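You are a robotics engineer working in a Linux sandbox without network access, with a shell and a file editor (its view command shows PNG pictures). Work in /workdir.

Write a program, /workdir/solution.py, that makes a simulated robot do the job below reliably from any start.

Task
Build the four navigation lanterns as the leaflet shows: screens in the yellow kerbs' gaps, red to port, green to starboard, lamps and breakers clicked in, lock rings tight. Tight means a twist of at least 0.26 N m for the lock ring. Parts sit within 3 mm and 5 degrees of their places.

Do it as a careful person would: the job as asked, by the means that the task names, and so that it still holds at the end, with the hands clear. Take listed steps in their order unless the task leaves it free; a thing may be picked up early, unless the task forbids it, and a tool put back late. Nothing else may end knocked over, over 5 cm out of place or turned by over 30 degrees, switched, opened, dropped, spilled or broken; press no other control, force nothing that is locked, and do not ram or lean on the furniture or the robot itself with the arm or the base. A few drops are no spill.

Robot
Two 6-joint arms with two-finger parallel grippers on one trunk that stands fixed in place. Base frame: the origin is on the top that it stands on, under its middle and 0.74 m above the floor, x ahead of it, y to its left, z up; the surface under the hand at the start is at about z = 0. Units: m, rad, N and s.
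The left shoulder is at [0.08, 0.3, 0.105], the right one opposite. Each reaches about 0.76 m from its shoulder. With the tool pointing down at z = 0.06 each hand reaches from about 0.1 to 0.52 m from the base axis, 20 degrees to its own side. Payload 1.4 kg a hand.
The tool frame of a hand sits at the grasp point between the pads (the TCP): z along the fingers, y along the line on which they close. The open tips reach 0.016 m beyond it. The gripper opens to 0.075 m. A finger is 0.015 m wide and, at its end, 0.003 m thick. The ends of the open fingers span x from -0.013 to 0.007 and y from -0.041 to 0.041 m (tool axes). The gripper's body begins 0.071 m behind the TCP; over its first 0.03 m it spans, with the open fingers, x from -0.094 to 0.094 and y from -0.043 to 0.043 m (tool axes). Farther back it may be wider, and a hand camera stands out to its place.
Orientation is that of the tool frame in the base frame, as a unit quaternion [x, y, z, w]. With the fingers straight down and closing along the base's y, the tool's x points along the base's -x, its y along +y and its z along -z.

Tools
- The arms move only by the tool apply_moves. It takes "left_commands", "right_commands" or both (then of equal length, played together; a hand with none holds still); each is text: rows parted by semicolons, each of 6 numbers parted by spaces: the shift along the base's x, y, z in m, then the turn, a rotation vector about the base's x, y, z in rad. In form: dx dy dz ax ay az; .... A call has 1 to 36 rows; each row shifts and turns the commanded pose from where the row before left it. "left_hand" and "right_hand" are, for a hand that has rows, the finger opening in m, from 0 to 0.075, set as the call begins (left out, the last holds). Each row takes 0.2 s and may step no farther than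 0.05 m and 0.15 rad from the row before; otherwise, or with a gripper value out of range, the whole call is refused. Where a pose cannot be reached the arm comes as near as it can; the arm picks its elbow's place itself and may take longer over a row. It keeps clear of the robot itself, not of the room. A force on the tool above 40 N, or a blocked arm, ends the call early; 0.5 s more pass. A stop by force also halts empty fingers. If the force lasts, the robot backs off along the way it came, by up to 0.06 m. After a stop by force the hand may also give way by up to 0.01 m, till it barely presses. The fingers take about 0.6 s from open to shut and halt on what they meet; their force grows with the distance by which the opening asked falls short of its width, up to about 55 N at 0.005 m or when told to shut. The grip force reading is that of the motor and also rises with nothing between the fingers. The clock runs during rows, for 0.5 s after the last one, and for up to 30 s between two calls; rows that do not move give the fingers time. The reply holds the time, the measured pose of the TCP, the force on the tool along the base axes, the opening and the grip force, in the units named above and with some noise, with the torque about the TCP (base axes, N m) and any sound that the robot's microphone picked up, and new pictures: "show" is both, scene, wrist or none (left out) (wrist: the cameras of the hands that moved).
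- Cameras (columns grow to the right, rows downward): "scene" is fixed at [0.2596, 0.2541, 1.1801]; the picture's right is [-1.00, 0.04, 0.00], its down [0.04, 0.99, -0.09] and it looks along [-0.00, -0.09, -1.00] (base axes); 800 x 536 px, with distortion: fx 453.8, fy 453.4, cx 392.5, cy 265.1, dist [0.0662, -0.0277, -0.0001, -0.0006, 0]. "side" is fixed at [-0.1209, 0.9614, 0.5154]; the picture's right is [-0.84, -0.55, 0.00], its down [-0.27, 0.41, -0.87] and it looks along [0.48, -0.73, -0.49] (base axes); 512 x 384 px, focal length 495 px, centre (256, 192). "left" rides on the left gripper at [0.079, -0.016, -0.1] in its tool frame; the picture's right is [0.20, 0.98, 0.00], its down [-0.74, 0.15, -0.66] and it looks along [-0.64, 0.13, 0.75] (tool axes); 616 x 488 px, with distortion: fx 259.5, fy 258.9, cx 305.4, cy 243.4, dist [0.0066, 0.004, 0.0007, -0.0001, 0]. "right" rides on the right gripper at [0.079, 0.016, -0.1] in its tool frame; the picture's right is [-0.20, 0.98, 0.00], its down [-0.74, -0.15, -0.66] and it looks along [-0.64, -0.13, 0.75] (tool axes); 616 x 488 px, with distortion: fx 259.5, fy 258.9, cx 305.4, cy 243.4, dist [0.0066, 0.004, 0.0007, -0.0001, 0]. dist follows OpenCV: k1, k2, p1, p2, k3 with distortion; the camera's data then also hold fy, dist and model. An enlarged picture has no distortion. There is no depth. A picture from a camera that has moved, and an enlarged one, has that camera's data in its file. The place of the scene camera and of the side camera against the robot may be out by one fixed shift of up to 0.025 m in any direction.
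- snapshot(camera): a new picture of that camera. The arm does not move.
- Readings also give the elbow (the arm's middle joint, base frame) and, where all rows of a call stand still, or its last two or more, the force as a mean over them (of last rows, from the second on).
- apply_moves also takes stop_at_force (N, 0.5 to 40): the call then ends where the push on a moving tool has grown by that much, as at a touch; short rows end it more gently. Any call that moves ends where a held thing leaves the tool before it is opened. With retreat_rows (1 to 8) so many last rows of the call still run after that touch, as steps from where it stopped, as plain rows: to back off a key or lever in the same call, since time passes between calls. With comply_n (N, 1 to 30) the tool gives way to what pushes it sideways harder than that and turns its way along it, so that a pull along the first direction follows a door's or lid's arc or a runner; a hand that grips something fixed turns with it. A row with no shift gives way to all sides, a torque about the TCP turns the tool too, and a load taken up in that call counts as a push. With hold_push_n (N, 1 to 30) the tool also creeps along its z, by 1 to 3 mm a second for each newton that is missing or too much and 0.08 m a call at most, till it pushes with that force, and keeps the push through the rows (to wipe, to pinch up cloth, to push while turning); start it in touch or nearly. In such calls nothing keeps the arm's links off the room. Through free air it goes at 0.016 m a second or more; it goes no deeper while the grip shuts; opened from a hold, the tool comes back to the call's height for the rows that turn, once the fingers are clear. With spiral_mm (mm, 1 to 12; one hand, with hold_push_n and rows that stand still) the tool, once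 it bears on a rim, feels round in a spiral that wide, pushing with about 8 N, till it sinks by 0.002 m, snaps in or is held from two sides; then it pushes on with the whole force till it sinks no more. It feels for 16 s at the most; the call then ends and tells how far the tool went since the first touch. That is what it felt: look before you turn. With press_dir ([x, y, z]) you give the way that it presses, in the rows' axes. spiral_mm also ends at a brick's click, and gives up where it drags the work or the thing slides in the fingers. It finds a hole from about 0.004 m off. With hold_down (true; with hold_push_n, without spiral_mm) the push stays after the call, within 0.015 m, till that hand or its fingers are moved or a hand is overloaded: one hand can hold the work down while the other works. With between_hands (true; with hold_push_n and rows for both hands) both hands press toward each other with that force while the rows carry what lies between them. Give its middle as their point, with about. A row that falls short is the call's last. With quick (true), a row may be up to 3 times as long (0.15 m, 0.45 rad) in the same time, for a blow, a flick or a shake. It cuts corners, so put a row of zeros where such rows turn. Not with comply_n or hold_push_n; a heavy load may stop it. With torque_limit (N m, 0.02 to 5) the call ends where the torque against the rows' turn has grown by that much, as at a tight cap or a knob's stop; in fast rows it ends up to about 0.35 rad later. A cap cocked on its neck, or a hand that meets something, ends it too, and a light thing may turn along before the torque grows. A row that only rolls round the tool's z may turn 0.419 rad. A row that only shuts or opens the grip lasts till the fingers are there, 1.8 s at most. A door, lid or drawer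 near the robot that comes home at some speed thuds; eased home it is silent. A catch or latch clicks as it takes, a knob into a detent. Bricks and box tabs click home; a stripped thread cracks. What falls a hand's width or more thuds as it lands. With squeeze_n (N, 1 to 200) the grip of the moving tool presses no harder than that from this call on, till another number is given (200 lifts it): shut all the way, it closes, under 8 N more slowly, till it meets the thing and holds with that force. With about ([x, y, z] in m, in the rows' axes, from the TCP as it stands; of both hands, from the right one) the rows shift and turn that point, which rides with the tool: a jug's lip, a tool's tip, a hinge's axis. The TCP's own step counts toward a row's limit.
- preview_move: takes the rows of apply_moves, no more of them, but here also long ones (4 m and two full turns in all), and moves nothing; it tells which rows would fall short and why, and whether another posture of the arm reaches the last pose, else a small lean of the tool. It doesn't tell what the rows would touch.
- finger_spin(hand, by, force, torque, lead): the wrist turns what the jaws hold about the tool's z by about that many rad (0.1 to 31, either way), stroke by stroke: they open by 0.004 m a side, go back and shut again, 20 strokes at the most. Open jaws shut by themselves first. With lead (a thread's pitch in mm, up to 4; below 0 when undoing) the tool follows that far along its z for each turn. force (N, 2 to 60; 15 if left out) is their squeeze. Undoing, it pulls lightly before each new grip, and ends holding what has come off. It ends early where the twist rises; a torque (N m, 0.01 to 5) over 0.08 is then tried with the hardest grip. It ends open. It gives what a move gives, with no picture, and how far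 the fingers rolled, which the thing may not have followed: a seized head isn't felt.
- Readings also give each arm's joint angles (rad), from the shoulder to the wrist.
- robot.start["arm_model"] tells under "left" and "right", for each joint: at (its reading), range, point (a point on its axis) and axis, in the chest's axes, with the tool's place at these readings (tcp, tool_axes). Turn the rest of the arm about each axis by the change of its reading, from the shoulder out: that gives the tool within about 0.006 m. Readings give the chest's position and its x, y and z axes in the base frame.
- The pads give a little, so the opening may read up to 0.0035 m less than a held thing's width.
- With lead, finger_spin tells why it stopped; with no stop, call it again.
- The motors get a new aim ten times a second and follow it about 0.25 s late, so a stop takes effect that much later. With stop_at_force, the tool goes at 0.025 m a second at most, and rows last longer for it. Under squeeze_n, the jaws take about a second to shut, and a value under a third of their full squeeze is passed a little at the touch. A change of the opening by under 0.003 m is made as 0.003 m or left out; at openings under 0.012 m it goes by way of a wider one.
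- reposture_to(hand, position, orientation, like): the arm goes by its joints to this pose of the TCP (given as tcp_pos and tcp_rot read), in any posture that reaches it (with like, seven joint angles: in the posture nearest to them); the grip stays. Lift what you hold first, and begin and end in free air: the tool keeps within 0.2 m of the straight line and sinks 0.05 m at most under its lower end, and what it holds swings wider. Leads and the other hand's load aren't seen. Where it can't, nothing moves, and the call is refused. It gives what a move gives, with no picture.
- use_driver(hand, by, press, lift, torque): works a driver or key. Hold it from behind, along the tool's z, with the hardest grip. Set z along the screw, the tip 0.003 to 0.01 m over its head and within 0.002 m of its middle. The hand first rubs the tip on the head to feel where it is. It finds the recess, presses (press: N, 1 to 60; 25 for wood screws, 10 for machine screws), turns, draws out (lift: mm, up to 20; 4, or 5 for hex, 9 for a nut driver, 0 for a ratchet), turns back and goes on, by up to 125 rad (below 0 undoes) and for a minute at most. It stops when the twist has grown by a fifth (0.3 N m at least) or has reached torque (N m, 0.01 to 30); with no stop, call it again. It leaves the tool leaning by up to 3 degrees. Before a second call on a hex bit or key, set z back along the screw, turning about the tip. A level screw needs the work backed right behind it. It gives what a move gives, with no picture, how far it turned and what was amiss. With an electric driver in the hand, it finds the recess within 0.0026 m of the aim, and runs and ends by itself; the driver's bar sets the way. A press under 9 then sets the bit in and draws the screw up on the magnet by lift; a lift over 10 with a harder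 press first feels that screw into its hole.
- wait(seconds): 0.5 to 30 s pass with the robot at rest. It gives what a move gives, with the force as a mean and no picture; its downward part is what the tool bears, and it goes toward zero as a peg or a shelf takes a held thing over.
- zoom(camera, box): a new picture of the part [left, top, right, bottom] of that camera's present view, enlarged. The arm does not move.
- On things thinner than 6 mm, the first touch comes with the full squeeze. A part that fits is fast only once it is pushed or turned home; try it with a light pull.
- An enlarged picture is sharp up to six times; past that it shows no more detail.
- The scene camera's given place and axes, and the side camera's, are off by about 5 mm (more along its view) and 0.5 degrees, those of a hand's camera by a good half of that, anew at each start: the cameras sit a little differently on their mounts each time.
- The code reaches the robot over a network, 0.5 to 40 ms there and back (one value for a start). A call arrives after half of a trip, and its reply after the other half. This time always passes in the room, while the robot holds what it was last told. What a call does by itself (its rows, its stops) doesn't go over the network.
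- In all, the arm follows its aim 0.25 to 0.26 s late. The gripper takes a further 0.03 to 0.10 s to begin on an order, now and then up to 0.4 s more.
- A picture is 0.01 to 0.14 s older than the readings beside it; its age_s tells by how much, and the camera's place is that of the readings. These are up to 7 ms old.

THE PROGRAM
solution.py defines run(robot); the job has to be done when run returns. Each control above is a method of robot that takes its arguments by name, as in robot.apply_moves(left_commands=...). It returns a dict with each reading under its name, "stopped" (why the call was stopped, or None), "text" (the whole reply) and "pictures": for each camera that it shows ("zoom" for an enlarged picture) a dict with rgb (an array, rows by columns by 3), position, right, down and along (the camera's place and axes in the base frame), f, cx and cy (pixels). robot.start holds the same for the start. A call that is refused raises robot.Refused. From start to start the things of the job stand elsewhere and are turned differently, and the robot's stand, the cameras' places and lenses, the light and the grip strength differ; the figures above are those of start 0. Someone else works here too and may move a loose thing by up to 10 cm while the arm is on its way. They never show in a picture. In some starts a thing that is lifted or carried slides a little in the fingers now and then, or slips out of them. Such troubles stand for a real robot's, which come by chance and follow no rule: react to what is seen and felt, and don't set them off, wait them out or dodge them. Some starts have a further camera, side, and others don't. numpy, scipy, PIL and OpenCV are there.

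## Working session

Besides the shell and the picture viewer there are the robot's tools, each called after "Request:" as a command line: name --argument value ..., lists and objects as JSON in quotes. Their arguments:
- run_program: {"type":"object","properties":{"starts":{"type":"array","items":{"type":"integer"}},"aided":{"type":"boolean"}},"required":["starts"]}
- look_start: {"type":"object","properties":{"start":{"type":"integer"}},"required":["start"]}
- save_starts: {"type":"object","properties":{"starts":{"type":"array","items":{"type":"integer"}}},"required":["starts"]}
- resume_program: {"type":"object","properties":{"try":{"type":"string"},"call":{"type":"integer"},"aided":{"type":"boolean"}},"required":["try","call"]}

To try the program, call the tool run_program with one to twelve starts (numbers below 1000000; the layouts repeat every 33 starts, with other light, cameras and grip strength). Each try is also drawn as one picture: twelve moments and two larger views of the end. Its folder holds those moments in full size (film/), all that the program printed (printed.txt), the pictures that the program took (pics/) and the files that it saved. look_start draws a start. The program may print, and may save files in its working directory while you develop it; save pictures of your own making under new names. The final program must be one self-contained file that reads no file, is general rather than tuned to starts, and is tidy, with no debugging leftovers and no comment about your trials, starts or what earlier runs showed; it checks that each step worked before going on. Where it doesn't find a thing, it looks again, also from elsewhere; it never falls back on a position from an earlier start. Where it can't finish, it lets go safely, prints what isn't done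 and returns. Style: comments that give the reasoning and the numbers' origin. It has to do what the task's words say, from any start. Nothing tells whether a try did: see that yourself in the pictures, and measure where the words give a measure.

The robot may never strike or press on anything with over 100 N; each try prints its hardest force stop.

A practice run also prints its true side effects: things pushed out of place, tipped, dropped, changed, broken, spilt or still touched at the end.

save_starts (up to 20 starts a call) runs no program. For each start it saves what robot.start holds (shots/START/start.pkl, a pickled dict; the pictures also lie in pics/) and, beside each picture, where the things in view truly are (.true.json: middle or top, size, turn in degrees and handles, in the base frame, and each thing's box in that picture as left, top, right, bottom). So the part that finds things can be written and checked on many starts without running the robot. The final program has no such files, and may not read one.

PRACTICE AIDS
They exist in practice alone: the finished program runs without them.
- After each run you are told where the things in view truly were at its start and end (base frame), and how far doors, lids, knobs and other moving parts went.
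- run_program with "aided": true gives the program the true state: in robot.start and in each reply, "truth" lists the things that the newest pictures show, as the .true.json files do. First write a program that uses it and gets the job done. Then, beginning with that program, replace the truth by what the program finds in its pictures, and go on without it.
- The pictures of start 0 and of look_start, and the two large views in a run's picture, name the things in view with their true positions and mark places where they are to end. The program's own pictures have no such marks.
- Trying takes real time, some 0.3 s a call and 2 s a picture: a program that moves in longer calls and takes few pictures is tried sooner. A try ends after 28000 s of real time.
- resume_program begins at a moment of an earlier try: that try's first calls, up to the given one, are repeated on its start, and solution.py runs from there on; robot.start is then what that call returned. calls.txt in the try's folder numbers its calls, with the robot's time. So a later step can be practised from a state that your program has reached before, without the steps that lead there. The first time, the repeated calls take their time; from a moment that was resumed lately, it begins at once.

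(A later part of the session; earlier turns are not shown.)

```bash
cd /workdir; cat src/e_plan.py
```

```text
# ------------------------------------------------------------------------------------------- ways to hold a part

def free_opening(width, spare=14 * MM):
    """The opening at which the fingers pass a part with room to spare."""
    return min(width + spare, FULLY_OPEN)


def grip_table(rows):
    """Grips as an array of records, from rows of pinch, height (mm), lean (degrees), spare opening (mm) and doubt.

    A pinch is a frame on the part's underside, its y along the line on which the fingers close, a width and a doubt.
    The tool may lean about that line by any angle: over a standing part it leans little, over a lying one by about
    a right angle. Half of that serves both, and so stands a lying part up. The doubt adds to a grip's cost.
    """
    return np.rec.array([(raised(frame, height * MM) @ turn(1, -lean * DEG) @ DOWN @ shift(*-PAD), width,
                          free_opening(width, spare * MM), doubt + more)
                         for (frame, width, doubt), height, lean, spare, more in rows],
                        dtype=[('pose', float, (4, 4)), ('width', float), ('opening', float), ('doubt', float)])


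def pinch(width, heading=0.0, doubt=0.0):
    return turn(2, heading * DEG), width * MM, doubt


class Kind:
    """A kind of part: its shape, the turns that leave it looking the same, how it can rest and how it is held."""

    LEANS = (0, 6, 14, 24, 35, 45, 52, 65, 78, 90, 105, 120, 135, 155, 180, -8, -20, -33, -40, -45, -50, -60, -75, -90,
             -105, -120, -135, -155)

    def __init__(self, name, shape, pinches, heights, symmetries, rests, squeeze, stands=(), odd=()):
        """`heights` (mm): where the pads go when the hand comes from the part's top, side and bottom."""
        self.name, self.shape, self.symmetries, self.rests, self.squeeze = name, shape, symmetries, rests, squeeze
        self.round, self.stands = len(symmetries) > 2, list(stands)
        self.grips = grip_table((one, np.interp(abs(lean), [0, 45, 90, 135, 180], heights), lean, 14, 0)
                                for one, lean in itertools.product(pinches, self.LEANS))
        # Less sure grips, for a part that is hemmed in or far off: near its ends, or with the fingers barely open.
        top = shape.height / MM - 5
        self.odd_grips = grip_table([*odd, *((one, height, lean, spare, 11 / spare) for one, height, lean, spare in
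                                             itertools.product(pinches, np.linspace(min(heights) - 2, top, 4),
                                                               range(-180, 180, 5), (14, 7)))])
        if not self.round:  # one that lies flat leaves the fingers' corners no room, unless they stay a little higher
            self.odd_grips = np.r_[self.odd_grips, grip_table(
                (one, shape.middle[2] / MM, lean, 14, 1.5) for one, lean in itertools.product(
                    [(frame @ shift(x * MM), *rest) for frame, *rest in pinches for x in (-4.5, -3, 3, 4.5)],
                    range(-180, 180, 15)))].view(np.recarray)


def resting(shape, T):
    """A shape turned by T, with its middle over the origin and its lowest point on the bench."""
    x, y, _ = carry(T, shape.middle)
    return shift(-x, -y, -carry(T, shape.hull)[:, 2].min()) @ T


SPINS = turn(2, np.arange(0, 360, 15) * DEG)
ON_SIDE, ON_HEAD = turn(1, np.pi / 2), turn(1, np.pi)


def short_grips(width, heights):
    """Grips for a round part at the end of the reach: the tips stop up to 8 mm short of its middle, where friction
    still keeps it from slipping out."""
    return [((shift(-short * MM), (width - short / 6) * MM, 0), height, lean, 16, short / 4)
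            for short, height, lean in itertools.product((6, 10, 14), heights, range(30, 67, 2))]


def screen_kind(name, shape):
    """A screen is held across its outside wherever both touching lines fit on the pads, or else by its wall's top."""
    tube, pinches, by_wall = shape.solids[0], [], []
    for frame in turn(2, np.arange(0, 360, 12) * DEG):
        along, across = frame[:3, :2].T
        sides = heading_of(np.array([-across, across]))
        first, second = carry(turn(2, np.clip(sides, -tube.half, tube.half)), [tube.outer, 0, 0])
        skew = abs((second - first) @ along)
        if skew < 5 * MM:  # the more skew they are, the sooner a pad slides off the wall's end
            pinches.append((shift(*(first + second) / 2) @ frame, (second - first) @ across, skew / (4 * MM)))
        for side in sides[np.abs(sides) < tube.half - 30 * DEG]:
            middle = shift(*carry(turn(2, side), [tube.inner, 0, 0])) @ frame  # a flat finger bridges the wall's curve
            by_wall += [((middle @ shift(0.07 * MM * lean), 7 * MM, 2), 31, lean, 13, 0) for lean in range(-55, 56, 5)]
    return Kind(name, shape, pinches, (24, 24, 18, 12, 12), np.array([np.eye(4), shift(z=shape.height) @ turn(0, np.pi)]),
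                [resting(shape, T) for T in (np.eye(4), ON_SIDE, inv(ON_SIDE))], 15, odd=by_wall)


LAMPS = Kind('lamp', LAMP, [pinch(18)], (28, 33, 27, 22, 22), SPINS,
             [resting(LAMP, T) for T in (ON_SIDE, np.eye(4), ON_HEAD)], 30,
             odd=[((turn(0, side * np.pi / 2), LAMP.height, 0), 21, lean, spare, 7 / spare)  # end to end
                  for side, lean, spare in itertools.product((-1, 1), (0, 5, 10), (14, 7))]
             + [((turn(0, skew * DEG), 18 * MM, 0), height, lean, 8 + abs(skew) / 2, abs(skew) / 8)  # askew
                for skew, height, lean in itertools.product((-42, -32, -23, 23, 32, 42), (22, 34), range(-150, 151, 6))])
SCREENS = [screen_kind('wide screen', WIDE_SCREEN), screen_kind('narrow screen', NARROW_SCREEN),
           screen_kind('medium screen', MEDIUM_SCREEN)]
# A lens on its side rests on its flange and its top rim, 3.8 degrees from level.
LENSES = Kind('lens', LENS, [pinch(42)], (32, 35, 27, 18, 18), SPINS,
              [resting(LENS, T) for T in (np.eye(4), turn(1, 93.8 * DEG), ON_HEAD)], 20, odd=short_grips(42, (32, 38, 44)))
RINGS = Kind('lock ring', RING, [pinch(58)], (7, 8, 7, 7, 7), SPINS,
             [resting(RING, T) for T in (np.eye(4), ON_SIDE, ON_HEAD)], 25, odd=short_grips(58, (8, 11)))
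# Held by its flat faces, a breaker is seen edge on, which tells little of how it sits in the fingers.
BREAKERS = Kind('breaker', BREAKER, [pinch(20), pinch(8, 90, 2)], (24, 26, 22, 18, 18), SPINS[::12],
                [resting(BREAKER, T) for T in (ON_SIDE, turn(0, np.pi / 2), ON_HEAD)], 40, stands=[shift(z=5.4 * MM)])


class Part:
    def __init__(self, kind, colour, pose, score=1.0):
        self.kind, self.shape, self.colour, self.pose = kind, kind.shape, colour, pose
        self.score = score  # how sure the sighting of it was, up to 1
        self.built, self.tried = False, 0  # how often it was tried to bring it within reach

    def middle(self):
        return carry(self.pose, self.shape.middle)

    def __str__(self):
        return f'{self.colour} {self.kind.name}'.strip()


class Hold:
    """A part in the fingers: its pose in the tool's frame, and the opening that the grip showed."""

    def __init__(self, part, pose, width):
        self.part, self.shape, self.pose, self.width = part, part.shape, pose, width
        self.taken = pose  # where it was when it was last known to have moved


# ---------------------------------------------------------------------------------------------------- clearance

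class Prism:
    """An obstacle: a box in its own frame, with its outline widened all round by a radius."""

    def __init__(self, pose, half_x, half_y, radius, bottom, top):
        self.pose, self.inverse = pose, inv(pose)
        self.half, self.radius = np.array([half_x, half_y, (top - bottom) / 2]), radius
        self.middle = np.array([0.0, 0.0, (top + bottom) / 2])

    def distance(self, P):
        beyond = np.abs(P @ self.inverse[:3, :3].T + (self.inverse[:3, 3] - self.middle)) - self.half
        aside = np.maximum(beyond[..., :2], 0)
        aside = np.hypot(aside[..., 0], aside[..., 1]) + np.minimum(beyond[..., :2].max(axis=-1), 0) - self.radius
        above = beyond[..., 2]
        return np.hypot(np.maximum(aside, 0), np.maximum(above, 0)) + np.minimum(np.maximum(aside, above), 0)


def post(x, y, radius, top):
    return Prism(shift(x, y), 0, 0, radius, -0.05, top)


def prism_round(shape, pose):
    """The obstacle that a part makes."""
    half = np.ptp(shape.hull, axis=0) / 2
    radius = 0 if shape is BREAKER else half[:2].min()
    return Prism(pose @ shift(*shape.middle[:2]), half[0] - radius, half[1] - radius, radius, 0, shape.height)


def clearance(centres, radii, obstacles):
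    """The least gap between some obstacles and each set of balls; beyond 3 cm it isn't worked out."""
    gap = np.full(len(centres), 0.03)
    if len(centres):
        anchor = centres[0]
        spread = np.linalg.norm(centres - anchor, axis=-1).max(axis=0) + radii
        for obstacle in obstacles:
            near = obstacle.distance(anchor) < spread + 0.03
            if near.any():
                gap = np.minimum(gap, (obstacle.distance(centres[:, near]) - radii[near]).min(axis=1))
    return gap


def rod(a, b, radius):
    """The obstacle that a link between two points makes."""
    along = unit(b - a)
    pose = shift(*a) @ turn(2, heading_of(along)) @ turn(1, np.arccos(along[2]))
    return Prism(pose, 0, 0, radius, -radius, np.linalg.norm(b - a) + radius)


def body_balls(arm, q, tools, openings):
    """Centres and radii of balls that outline an arm in some postures; the last eight are its two long links."""
    hand = HAND_BALLS[arm.side]
    centres = carry(tools, hand[:, :3]) + (tools[:, None, :3, 1] * hand[:, 4:] * np.reshape(openings, (-1, 1, 1)))
    joints = carry(arm.stand(), link_points(q))
    links = [joints[:, k] + share * (joints[:, k + 1] - joints[:, k]) for k in (0, 1) for share in (0.25, 0.5, 0.75, 1)]
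    return np.concatenate([centres, np.stack(links, axis=1)], axis=1), np.r_[hand[:, 3], [0.045] * len(links)]


# The robot keeps clear of itself by an outline of its own. These sizes are fitted to what preview_move refuses.
MAST = np.array([(0.03, 0, 0), (-0.184, 0, 0.56)])  # it leans back from between the arms


def trunk_of(arm):
    return shift(*(arm.stand()[:3, 3] + arm.other.stand()[:3, 3]) / 2 - [FOOT[arm.side][0], 0, 0])


def robot_stand(arm):
    """The mast with its foot, and the boxes round the arms' foot plates."""
    trunk = trunk_of(arm)
    return [rod(*carry(trunk, MAST), 0.028), post(*trunk[:2, 3], 0.053, 0.056),
            *(Prism(one.stand(), 0.036, 0.106, 0, -0.05, 0.063) for one in (arm, arm.other))]


def upper_arm_distance(P, shoulder, elbow, foot):
    """From some points to an upper arm: a rod 20 mm behind the line of its joints, thicker at the shoulder."""
    along = unit(elbow - shoulder)
    P = P - shoulder - 0.02 * np.cross(along, unit(np.cross(UP, shoulder - foot)))
    way = np.clip((P * along).sum(axis=-1, keepdims=True), 0, UPPER_ARM)
    return np.linalg.norm(P - way * along, axis=-1) - np.interp(way[..., 0], [0, 0.1], [0.067, 0.054])


def robot_gap(arm, centres, radii):
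    """The gap, good to 6 mm and up to 6 cm, from an arm's balls to its upper arm, the stand and the parked arm."""
    radii = radii - np.minimum(0.6 * radii, 0.009)  # the robot's outline of the hand has no allowance
    other, elbow = arm.other, centres[:, -5:-4]
    own = upper_arm_distance(centres[:, :-8], (4 * centres[:, -8:-7] - elbow) / 3, elbow, arm.stand()[:3, 3]) - radii[:-8]
    joints = [*carry(other.stand(), link_points(other.parked)), other.tool_at(other.parked)[:3, 3]]
    links = [rod(a, b, radius) for a, b, radius in zip(joints, joints[1:], (0.062, 0.055, 0.055, 0.07))]
    return np.minimum(0.03 + clearance(centres, radii + 0.03, robot_stand(arm) + links), own.min(axis=1, initial=1))


# ------------------------------------------------------------------------------------------------------ planning

def grip_costs(arm, tools, openings, rise, obstacles, on_bar, lenient=False):
    """How awkward some tool poses are for an arm that has to rise straight from them; inf where it can't.

    A plan keeps margins; `lenient` lets a grip that has come out a little different use them up.
    """
    lean, cost = np.pi - lean_of(tools), np.full(tools.shape[:-2], np.inf)
    slant = np.abs(tools[..., 2, 1]) * (np.asarray(openings) > 0)  # open fingers have to close on a level line
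    fit = (lean < ((51 if on_bar else 75) + 8 * lenient) * DEG) & (slant < 0.28 + 0.1 * lenient)
    q, q_over = arm.joints_for(tools[fit]), arm.joints_for(raised(tools[fit], rise))
    slack = np.minimum(slack_of(q), slack_of(q_over))
    reached = slack > (0.1 if lenient else 1.2) * DEG
    fit[fit] = reached
    tools, openings = tools[fit], np.broadcast_to(openings, fit.shape)[fit]
    centres, radii = body_balls(arm, q[reached], tools, openings)
    above = centres[..., 2] - radii
    tips, rest = above[:, :16].min(axis=1), above[:, 16:].min(axis=1)  # only the fingers' ends may skim the bench
    body_gap = clearance(centres[:, 36:], radii[36:], obstacles)  # from 0.03 m behind the tips on
    gap = np.min([clearance(centres[:, :36], radii[:36], obstacles), body_gap, rest, 3 * tips], axis=0)
    own_gap = np.minimum(*(robot_gap(arm, some, radii) for some in
                           (centres, body_balls(arm, q_over[reached], raised(tools, rise), openings)[0])))
    failures = sum((np.linalg.norm(tools[:, :3, 3] - T[:3, 3], axis=1) < 0.02)
                   & ((tools[:, :3, :3] * T[:3, :3]).sum(axis=(1, 2)) > 1 + 2 * np.cos(22 * DEG)) for T in arm.shunned)
    # Each term is about 1 where it begins to matter: a 45 degree lean, a 5 mm gap, 3 degrees from a limit.
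    # At a seat a lean matters more: a part that is held from the side tips in the fingers when it meets a rim.
    leaning = (lean[fit] / (45 * DEG)) ** 2 + on_bar * ((lean[fit] / (26 * DEG)) ** 2 + (lean[fit] / (28 * DEG)) ** 6)
    cost[fit] = np.where((gap > (-3 if lenient else 2.5) * MM) & (own_gap > (0 if lenient else 4) * MM),
                         leaning + (5 * MM / np.maximum(gap, MM / 2)) ** 2 + (not on_bar) * (12 * MM / np.maximum(body_gap, 4 * MM)) ** 2
                         + (3 * DEG / slack[reached]) ** 2 + np.maximum(4 - own_gap / 0.007, 0) ** 2 + 20 * failures
                         + 8 * slant[fit] + 0.1 * q[reached, 5] ** 2, np.inf)
    return cost


class Place:
    """A pose for a part, the height to which it is lifted straight from there, and how the arms can hold it so."""

    def __init__(self, pose, rise, on_bar=False):
        self.pose, self.rise, self.on_bar = pose, rise, on_bar
        self.grips = self.costs = self.tools = None  # for each arm and grip: the cost, and the best of the alike tool poses

    def rate(self, kind, grips, arms, obstacles):
        tools = (self.pose @ kind.symmetries)[None] @ grips.pose[:, None]
        costs = np.array([grip_costs(arm, tools, grips.opening[:, None], self.rise, obstacles, self.on_bar) for arm in arms])
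        self.grips, self.tools = grips, tools[np.arange(len(tools)), costs.argmin(axis=-1)]
        self.costs = costs.min(axis=-1) + (4 if self.on_bar else 1) * grips.doubt
        return self


class Transfer:
    """The best way to take a part from one place to another in one grip."""

    EFFORT, PER_METRE = 6.0, 4.0  # of one more grip and of carrying, in the units of a grip's cost

    def __init__(self, start, end):
        costs = start.costs + end.costs
        self.arm, _ = best = np.unravel_index(costs.argmin(), costs.shape)
        self.start, self.end, self.grip = start, end, start.grips[best[1]]
        self.takes = start.tools[best]  # the tool's pose
        if DEBUG: self.puts = end.tools[best]
        self.cost = costs.min() + self.EFFORT + self.PER_METRE * np.linalg.norm(end.pose[:3, 3] - start.pose[:3, 3])


def cost_of(route):
    return sum(transfer.cost for transfer in route)


def cheapest_route(start, goal, relays):
    """The transfers that bring a part to its goal, by way of up to three relay places."""
    best = {place: [Transfer(start, place)] for place in [goal] + relays}
    for _ in range(3):
        reached = [place for place in relays if np.isfinite(cost_of(best[place]))]
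        if reached:
            so_far = np.array([cost_of(best[place]) + place.costs.ravel() for place in reached])
            spots = np.array([place.pose[:3, 3] for place in reached])
            for place in [goal] + relays:
                carrying = Transfer.PER_METRE * np.linalg.norm(spots - place.pose[:3, 3], axis=1)
                via = reached[((so_far + place.costs.ravel()).min(axis=1) + carrying).argmin()]
                best[place] = min(best[place], best[via] + [Transfer(via, place)], key=cost_of)
    return best[goal]


def lifted_joints(q, height, span=(0, 1)):
    """A posture with the wrist raised and within a span from the foot; the hand swings outward where it has to."""
    wrist = link_points(q)[3]
    out = np.hypot(wrist[0], wrist[1])
    for swing, inward in itertools.product(np.arange(0, 1.6, 0.05), np.arange(0, 0.12, 0.02)):
        nearer = np.clip(max(out - inward, min(0.2, out)), *span)
        lifted = np.r_[q[0], arm_plane_joints(nearer, wrist[2] + height, pitch_of(q) - swing), q[4:]]
        if slack_of(lifted) > min(slack_of(q), 2 * DEG) - 1e-6:
            return lifted
    return q


def path_gap(arm, postures, obstacles):
    """The least gap along a path, less what its ends already lack; 12 mm or more counts as free."""
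    q = joint_path(postures, 0.04)
    tools = arm.tool_at(q)
    centres, radii = body_balls(arm, q, tools, arm.held.width if arm.held else arm.opening)
    if arm.held:
        load = carry(tools @ arm.held.pose, arm.held.shape.hull[::2])
        centres, radii = np.concatenate([load, centres], axis=1), np.r_[np.zeros(load.shape[1]), radii]
    gap = np.concatenate([np.minimum(clearance(some, radii, obstacles), robot_gap(arm, some, radii) - 4 * MM)
                          for some in np.array_split(centres, 6) if len(some)])
    gap = np.minimum(gap, (centres[..., 2] - radii).min(axis=1))
    way = np.r_[0, np.linalg.norm(np.diff(centres, axis=0), axis=-1).max(axis=1).cumsum()]
    allowed = np.minimum(gap[0] - MM + 0.1 * way, gap[-1] - MM + 0.1 * (way[-1] - way))
    return (gap + np.maximum(12 * MM - allowed, 0)).min()


def paths_to(arm, goal):
    """Ways to a posture, low ones first, so that a slip falls least; later ones go farther in or out, or at random."""
    start = arm.joints()
    yield [start, goal]
    for span, height in itertools.product(((0, 1), (0.22, 1), (0, 0.28), (0, 0.18)), (0.02, 0.04, 0.07, 0.11, 0.16)):
        (up, down), between = ([lifted_joints(q, height, one) for q in (start, goal)] for one in ((0, 1), span))
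        if span[1] < 1:
            yield [start, up, *between, down, goal]
        yield [start, *between, goal]
    for height, lead in itertools.product((0.04, 0.1), (0, 1)):
        up, down = lifted_joints(start, height), lifted_joints(goal, height)
        yield [start, up, np.r_[up[0], down[1:]] if lead else np.r_[down[0], up[1:]], down, goal]
        yield [start, up, *[np.r_[q[0], FOLDED] for q in (up, down)][lead:], down, goal]
    for noise in np.random.default_rng(0).normal(0, [0.25, 0.15, 0.15, 0.2, 0.2, 0.4], (80, 2, 6)):
        between = np.array([lifted_joints(q, 0.06, (0.18, 0.35)) for q in (start, goal)]) + noise
        if slack_of(between).min() > 2 * DEG:
            yield [start, *between, goal]


def free_path(arm, goal, obstacles, beyond=()):
    """Postures that lead to `goal` clear of everything. The robot also has to allow the postures `beyond` it."""
    tight = []
    for path in paths_to(arm, goal):
        gap = path_gap(arm, path, obstacles)
        if gap >= 12 * MM and arm.may_swing([*path[1:], *beyond]):
            return path[1:]
        if 5 * MM < gap < 12 * MM:
            tight.append((gap, path[1:]))
    for _, path in sorted(tight, key=lambda one: -one[0]):
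        if arm.may_swing([*path, *beyond]):
            return path
    raise NoWay(f'the {arm.side} arm has no free way there')
```

```bash
cd /workdir; cat src/h_hands.py
```

```text
# ------------------------------------------------------------------------------------------------------ handling

LOOK_RISE = 0.035  # from this far over its grip, the hand's camera sees a part clear of the fingers
LEAST_RISE = 0.016  # where the arm can't go that high
CLOSE_REACHES = np.array([3, 2, 1, 0.6, 0.5]) * MM
GOOD_FIT, POOR_FIT = 0.7, 0.46  # in a close view a right fit mostly finds 0.8 of the edges, a wrong one under 0.4


def fit_resting(view, shape, expected, turns, hidden):
    """Finds a resting part within 12 mm of where it is expected, trying some turns about the vertical."""
    middle = shift(*carry(expected, shape.middle))
    tries = [middle @ turn(2, angle) @ inv(middle) @ expected for angle in turns]
    _, pixels, T = max(((*best_shift(view, shape, T, 12 * MM, hidden), T) for T in tries), key=lambda one: one[0])
    T, fits = slid(view, T, pixels, middle[:3, 3]), []
    for farther in np.array([0, -5, 5]) * MM:  # away from the bar, the hand's height may be a few millimetres off
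        start = shift(*farther * unit(middle[:3, 3] - view.pose[:3, 3])) @ T
        fits.append(fit_pose([view], shape, start, shift(*carry(T, shape.middle)),
                             [5 * MM, 5 * MM, 1.5 * MM, 0.3 * DEG, 0.3 * DEG, 10 * DEG], CLOSE_REACHES, hidden, T))
        if fits[-1].support > GOOD_FIT:
            break
    return max(fits, key=lambda fit: fit.support)


def nearest_alike(kind, pose, like):
    """Of the poses in which a part looks as it does at `pose`, the one turned least from `like`."""
    if kind.round:
        return pose @ turn(2, heading_of(pose[:3, :3].T @ like[:3, 0]))
    return max(pose @ kind.symmetries, key=lambda T: np.trace(T[:3, :3].T @ like[:3, :3]))


def padded(shape, pose, factor):
    """A shape's outline points, spread out round its middle."""
    return carry(pose, shape.middle + (shape.hull - shape.middle) * factor)


def tips_on(tool, point):
    """The pose, turned like `tool`, at which the shut fingers' lowest edge, or their flat end, is on a point."""
    ends = np.array([(FINGER_FRONT, 0, FINGER[0, 0]), (FINGER[0, 1], 0, FINGER[0, 0])])
    heights = carry(tool, ends)[:, 2]
    touching = ends[heights.argmin()] if np.ptp(heights) > MM else ends.mean(axis=0)
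    return shift(*point - carry(tool, touching)) @ tool


class Hands:
    """Picks parts up and puts them down. A part that is held is not among the bench's."""

    def __init__(self, arms, bench, survey):
        self.arms, self.bench, self.survey = arms, bench, survey

    def travel(self, arm, T, rise, opening=None):
        """Takes the tool by a free way to a height over a pose, with the other arm folded away to its own side."""
        if not self.bench.try_swing(arm.other, arm.other.parked):
            raise Trouble(f'the {arm.other.side} arm is in the way')
        if opening not in (None, arm.opening):  # first, since the robot judges a way by the fingers as they are
            arm.set_fingers(opening)
        arm.rest = np.zeros(6)
        over, at = arm.joints_for(np.array([raised(T, rise), T]))
        try:
            if not slack_of(np.array([over, at])).min() > -1 * DEG:
                raise NoWay(f'the {arm.side} arm does not reach that far')
            self.bench.swing(arm, over, [np.clip(at, JOINT_LOW, JOINT_HIGH)])
        except Trouble:
            arm.shunned.append(T)
            raise

    def place_of(self, part, obstacles):
        """Where a part lies, rated for its usual grips and, if these are awkward there, for the best odd ones too."""
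        kind = part.kind
        start = Place(part.pose, LOOK_RISE).rate(kind, kind.grips, self.arms, obstacles)
        for rise in (LOOK_RISE, LEAST_RISE):
            if start.costs.min() > (3 if rise == LOOK_RISE else 20):
                costs = Place(part.pose, rise).rate(kind, kind.odd_grips, self.arms, obstacles).costs
                grips = np.r_[kind.grips, kind.odd_grips[np.unique(costs.argsort(axis=1)[:, :20])]].view(np.recarray)
                start = Place(part.pose, rise).rate(kind, grips, self.arms, obstacles)
        return start

    def route(self, part, goal):
        """The transfers that bring a part to a place, setting it down on the way where it has to be."""
        kind, obstacles = part.kind, self.bench.obstacles(part)
        start = self.place_of(part, obstacles)
        grips = start.grips
        route, relays = [Transfer(start, goal.rate(kind, grips, self.arms, obstacles))], []
        if not np.isfinite(start.costs.min() + goal.costs.min()):
            return route
        upright, lying = ([rest for rest in kind.rests if low < rest[2, 2] <= high] for low, high in ((0.9, 1), (-0.9, 0.9)))
        spots = self.bench.free_spots(part, self.arms[0])
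        # A part that stands is the easier to take again, and stays where it is put.
        for batch, rests in ((spots, upright), (spots[:8], lying), (spots[8:], lying)):
            if cost_of(route) < (2 if rests is upright else 4) * Transfer.EFFORT * len(route):
                break
            for spot, rest in itertools.product(batch, rests):
                spins = SPINS[:1] if kind.round and rests is upright else SPINS[::2]
                relays += [Place(spot @ spin @ rest, LOOK_RISE).rate(kind, grips, self.arms, obstacles) for spin in spins]
            route = cheapest_route(start, goal, relays)
        return route

    def locate(self, arm, part):
        """Corrects a resting part's pose by a close picture."""
        view = arm.look(padded(part.shape, part.pose, 1.3))
        arm.cover_hand(view)
        for other in self.bench.parts:
            ranges = [np.linalg.norm(one.middle() - view.pose[:3, 3]) for one in (other, part)]
            if 0.04 < ranges[0] < ranges[1] - 0.015:
                view.cover(carry(other.pose, other.shape.hull))
        spins = (0,) if part.kind.round and abs(part.pose[2, 2]) > 0.9 else np.array([0, -12, 12]) * DEG
        fit = fit_resting(view, part.shape, part.pose, spins, lambda P: self.bench.hides(P, part))
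        if DEBUG: note('locate', view, part.shape, fit, part.pose)
        if fit.support < POOR_FIT or fit.count < 25:
            self.bench.forget(part)
            self.survey.look_with(arm)
            raise Trouble(f'the {part} is not where it was')
        part.pose, part.score = nearest_alike(part.kind, fit.pose, part.pose), 1.0

    def pick(self, part, transfer):
        arm, rise = self.arms[transfer.arm], transfer.start.rise
        grip = inv(part.pose) @ transfer.takes
        tools = np.array([transfer.takes, raised(transfer.takes, rise)])
        roomy = robot_gap(arm, *body_balls(arm, arm.joints_for(tools), tools, FULLY_OPEN)).min() > 0.025
        self.travel(arm, transfer.takes, rise, FULLY_OPEN if roomy else transfer.grip.opening)  # wide ones hide least
        self.locate(arm, part)
        T = part.pose @ grip
        if not slack_of(arm.joints_for(np.array([T, raised(T, rise)]))).min() > -1 * DEG:
            raise NoWay(f'the {part} lies beyond the reach of that grip')
        arm.shunned.append(T)  # till the grip has worked
        self.grasp(arm, part, T, rise, transfer.grip.width, transfer.grip.opening)
        arm.lift(rise)
        arm.shunned.pop()
        return arm

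    def grasp(self, arm, part, T, rise, width, opening):
        """Comes down to the tool pose T and shuts the fingers on a part."""
        self.bench.forget(part)
        left = arm.descend(T, rise, opening=opening)
        if DEBUG: print('   at grip', s6(step_between(T, arm.tool())))
        if left > 5 * MM:
            raise Trouble(f'the fingers came down on something at the {part}')
        found = arm.set_fingers(0, part.kind.squeeze)
        if DEBUG: print(f'   gripped {found / MM:.1f} of {width / MM:.1f}', arm.read('finger_force'))
        if not width - 5 * MM < found < width + 3 * MM:
            arm.set_fingers(free_opening(max(width, found)))
            raise Trouble(f'the fingers missed the {part}')
        if part.kind is LAMPS and abs(part.pose[2, 2]) < 0.5:  # one that lay askew has swung square to the fingers
            pads, skew = shift(*carry(T, PAD)), wrap(4 * (heading_of(T[:3, 1]) - heading_of(part.pose[:3, 2]))) / 4
            part.pose = pads @ turn(2, skew) @ inv(pads) @ part.pose
        pose = inv(arm.tool()) @ part.pose
        pose[1, 3] = (inv(T) @ part.pose)[1, 3]  # the fingers centre what they take
        arm.held, part.built = Hold(part, pose, found), False

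    def measure_hold(self, arm):
        """Corrects the held part's pose in the fingers by a close picture; it may have slid and turned there."""
        hold = arm.held
        if not arm.still_holds():
            raise Trouble(f'the {hold.part} slipped out of the fingers')
        view = arm.look(padded(hold.shape, arm.tool() @ hold.pose, 1.3))
        to_tool, pads, expected = inv(view.tool), view.tool @ shift(*PAD), view.tool @ hold.pose
        upright = pads @ turn(1, np.arctan2(-pads[2, 0], -pads[2, 2]))  # a part slides up or down, if at all

        def hidden(P):
            return in_fingers(carry(to_tool, P), view.opening, 0.7 * MM) | self.bench.hides(P)

        def fit_from(start, about):
            return fit_pose([view], hold.shape, start, upright, [1.5 * MM, 0.5 * MM, 2.5 * MM, 1.5 * DEG, 4 * DEG, 3 * DEG],
                            CLOSE_REACHES, hidden, about)

        # A picture tells little along its line of sight, so one fit built on another would drift along it.
        best = fit_from(expected, view.tool @ hold.taken)
        merit = best.support + 0.05
        for angle in (0, -12, 12, -25, 25):
            if best.support < GOOD_FIT + 0.1 * (angle == 0):
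                T = pads @ turn(1, angle * DEG) @ inv(pads) @ expected
                T = slid(view, T, best_shift(view, hold.shape, T, 12 * MM, hidden)[1], pads[:3, 3], False)
                fit = fit_from(T, T)
                if fit.support - 0.15 * (angle != 0) > max(merit, 0.35):  # a turn is rare, and needs clear evidence
                    best, merit, hold.taken = fit, fit.support - 0.15 * (angle != 0), to_tool @ T
        if DEBUG: note('hold', view, hold.shape, best, expected, hidden, frame=pads)
        if best.support > 0.35:
            hold.pose = to_tool @ best.pose

    def tool_for(self, arm, pose):
        """The tool's pose, close to its present turn, that puts the held part at `pose`."""
        return nearest_alike(arm.held.part.kind, pose, arm.tool() @ arm.held.pose) @ inv(arm.held.pose)

    def carry_over(self, arm, poses, rise, on_bar, extra=0.0):
        """Takes the held part over the handiest of some poses, each with an `extra` cost; gives that pose."""
        for _ in range(4):
            tools = poses @ inv(arm.held.pose)
            costs = extra + grip_costs(arm, tools, free_opening(arm.held.width, 7 * MM), rise, self.bench.obstacles(),
                                       on_bar, lenient=True)
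            best = np.unravel_index(costs.argmin(), costs.shape)
            if not np.isfinite(costs[best]):
                break
            try:
                self.travel(arm, tools[best], rise)
                return poses[best]
            except NoWay as trouble:
                print(trouble)
        raise Trouble(f'the {arm.held.part} is not held in a way that lets it be put there')

    def release(self, arm, pose, rise):
        """Lets go of a part that has come to rest. The load comes off first, or the soft arm would spring down."""
        part = arm.held.part
        arm.follow([arm.tool()])
        arm.set_fingers(free_opening(arm.held.width))
        arm.held, part.pose, part.score = None, pose, 1.0
        self.bench.parts.append(part)
        arm.lift(rise)

    def set_down(self, arm, poses, extra=0.0):
        """Stands the held part on the bench in the handiest of some poses."""
        pose = self.carry_over(arm, poses, LOOK_RISE, False, extra)
        self.measure_hold(arm)
        T = self.tool_for(arm, pose)
        left = arm.descend(raised(T, -2 * MM), LOOK_RISE)
        if DEBUG: print('   set down', s6(step_between(T, arm.tool())))
        if left > 10 * MM:
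            arm.shunned.append(T)
            raise Trouble(f'something lies where the {arm.held.part} was to go')
        self.release(arm, T @ arm.held.pose, LOOK_RISE)

    def put_aside(self, arm):
        """Sets the held part down wherever the arm best can: at rest if it may be, else just as it is held."""
        hold, kind = arm.held, arm.held.part.kind
        rests = kind.rests + [resting(hold.shape, DOWN @ hold.pose)]
        poses = np.array(self.bench.free_spots(hold.part, arm))[:, None, None] @ SPINS[:, None] @ np.array(rests)
        order = 0.1 * np.arange(len(poses))[:, None, None]
        self.set_down(arm, poses, np.r_[[4 - 4 * rest[2, 2] for rest in kind.rests], 15] + order)

    def free(self, part):
        """Makes a part that no hand can take easier to get at: moves a neighbour away, or else rakes a ring in."""
        apart = lambda pose: np.linalg.norm(pose[:3, 3] - part.middle())
        for other in sorted(self.bench.loose(), key=lambda other: apart(other.pose))[:5]:
            if (other is not part and other.kind is not BREAKERS and apart(other.pose) < 0.18
                    and np.isfinite(self.place_of(part, self.bench.obstacles(part, other)).costs.min())):
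                for spot in [spot for spot in self.bench.free_spots(other, self.arms[0]) if apart(spot) > 0.2][:2]:
                    route = self.route(other, Place(spot @ other.kind.rests[0], LOOK_RISE))
                    if np.isfinite(cost_of(route)):
                        return self.set_down(self.pick(other, route[0]), route[0].end.pose @ other.kind.symmetries)
        if part.kind is not RINGS:
            raise Trouble('no arm can bring the part there')
        arm, stroke = self.best_rake(part)
        self.travel(arm, stroke[0], LEAST_RISE, FULLY_OPEN)
        self.locate(arm, part)
        arm.set_fingers(0, part.kind.squeeze)
        self.rake(part, *self.best_rake(part, arm))

    def best_rake(self, part, arm=None):
        """The arm and the tool's poses with which the shut fingers, their tips in a ring, draw it to a better place.

        Rolled by a right angle the hand has its camera aside, so it can lean farther out than it can for a grip. At
        the very end of the reach the tips stop short of the ring's middle, and the fingers lie on its near wall.
        """
        obstacles, options = self.bench.obstacles(part), []
        for heading, length in itertools.product(np.arange(0, 360, 20) * DEG, (0.08, 0.13, 0.18)):
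            way = np.linspace(0, length, 7)[:, None] * [np.cos(heading), np.sin(heading), 0]
            if min(obstacle.distance(part.middle() + way[1:]).min() for obstacle in obstacles) < RING.radius + 8 * MM:
                continue
            there = Place(shift(*way[-1]) @ part.pose, LOOK_RISE).rate(RINGS, RINGS.grips, self.arms, obstacles).costs.min()
            for one, roll, short in itertools.product([arm] if arm else self.arms, (-np.pi / 2, np.pi / 2), (0, 9, 18)):
                out = (part.middle() + way - one.stand()[:3, 3]) * [1, 1, 0]
                points = part.middle() + way - short * MM * unit(out) + (0.3 * short - 2) * MM * UP
                tools = turn(2, heading_of(out))[:, None] @ turn(1, -np.arange(10, 67, 4) * DEG) @ DOWN @ turn(2, roll)
                tools[..., :3, 3] = points[:, None] - FINGER[0, 0] * tools[..., :3, 2]
                costs = grip_costs(one, tools, 0.0, LEAST_RISE, obstacles, False, lenient=one is arm)
                turned = 20 * (one is arm and abs(one.joints()[5] - roll) > 0.8)
                options.append((costs.min(axis=1).max() + min(there, 40 * np.linalg.norm(out[-1])) + 10 * length + turned
                                + short / 4, one, tools[np.arange(len(tools)), costs.argmin(axis=1)]))
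        cost, *best = min(options, key=lambda option: option[0], default=[np.inf])
        if DEBUG and np.isfinite(cost): print('   rake', round(cost, 1), best[0].side, best[1][[0, -1], :3, 3].ravel() / MM, 180 - lean_of(best[1]) / DEG, best[0].joints_for(best[1][0]) / DEG)
        if not np.isfinite(cost):
            raise Trouble('no arm reaches the ring')
        return best

    def rake(self, part, arm, stroke):
        self.bench.forget(part)
        stroke = raised(stroke, -2 * MM)  # so that the fingers bear on the ring with a newton or so
        if arm.descend(stroke[0], LEAST_RISE) < 10 * MM:
            arm.follow([T for a, b in zip(stroke, stroke[1:]) for T in line_between(a, b, 6 * MM)], pause=1)
        arm.lift(LOOK_RISE)
        arm.set_fingers(FULLY_OPEN)
        self.survey.search(self.survey.sure_parts() + 1)
```

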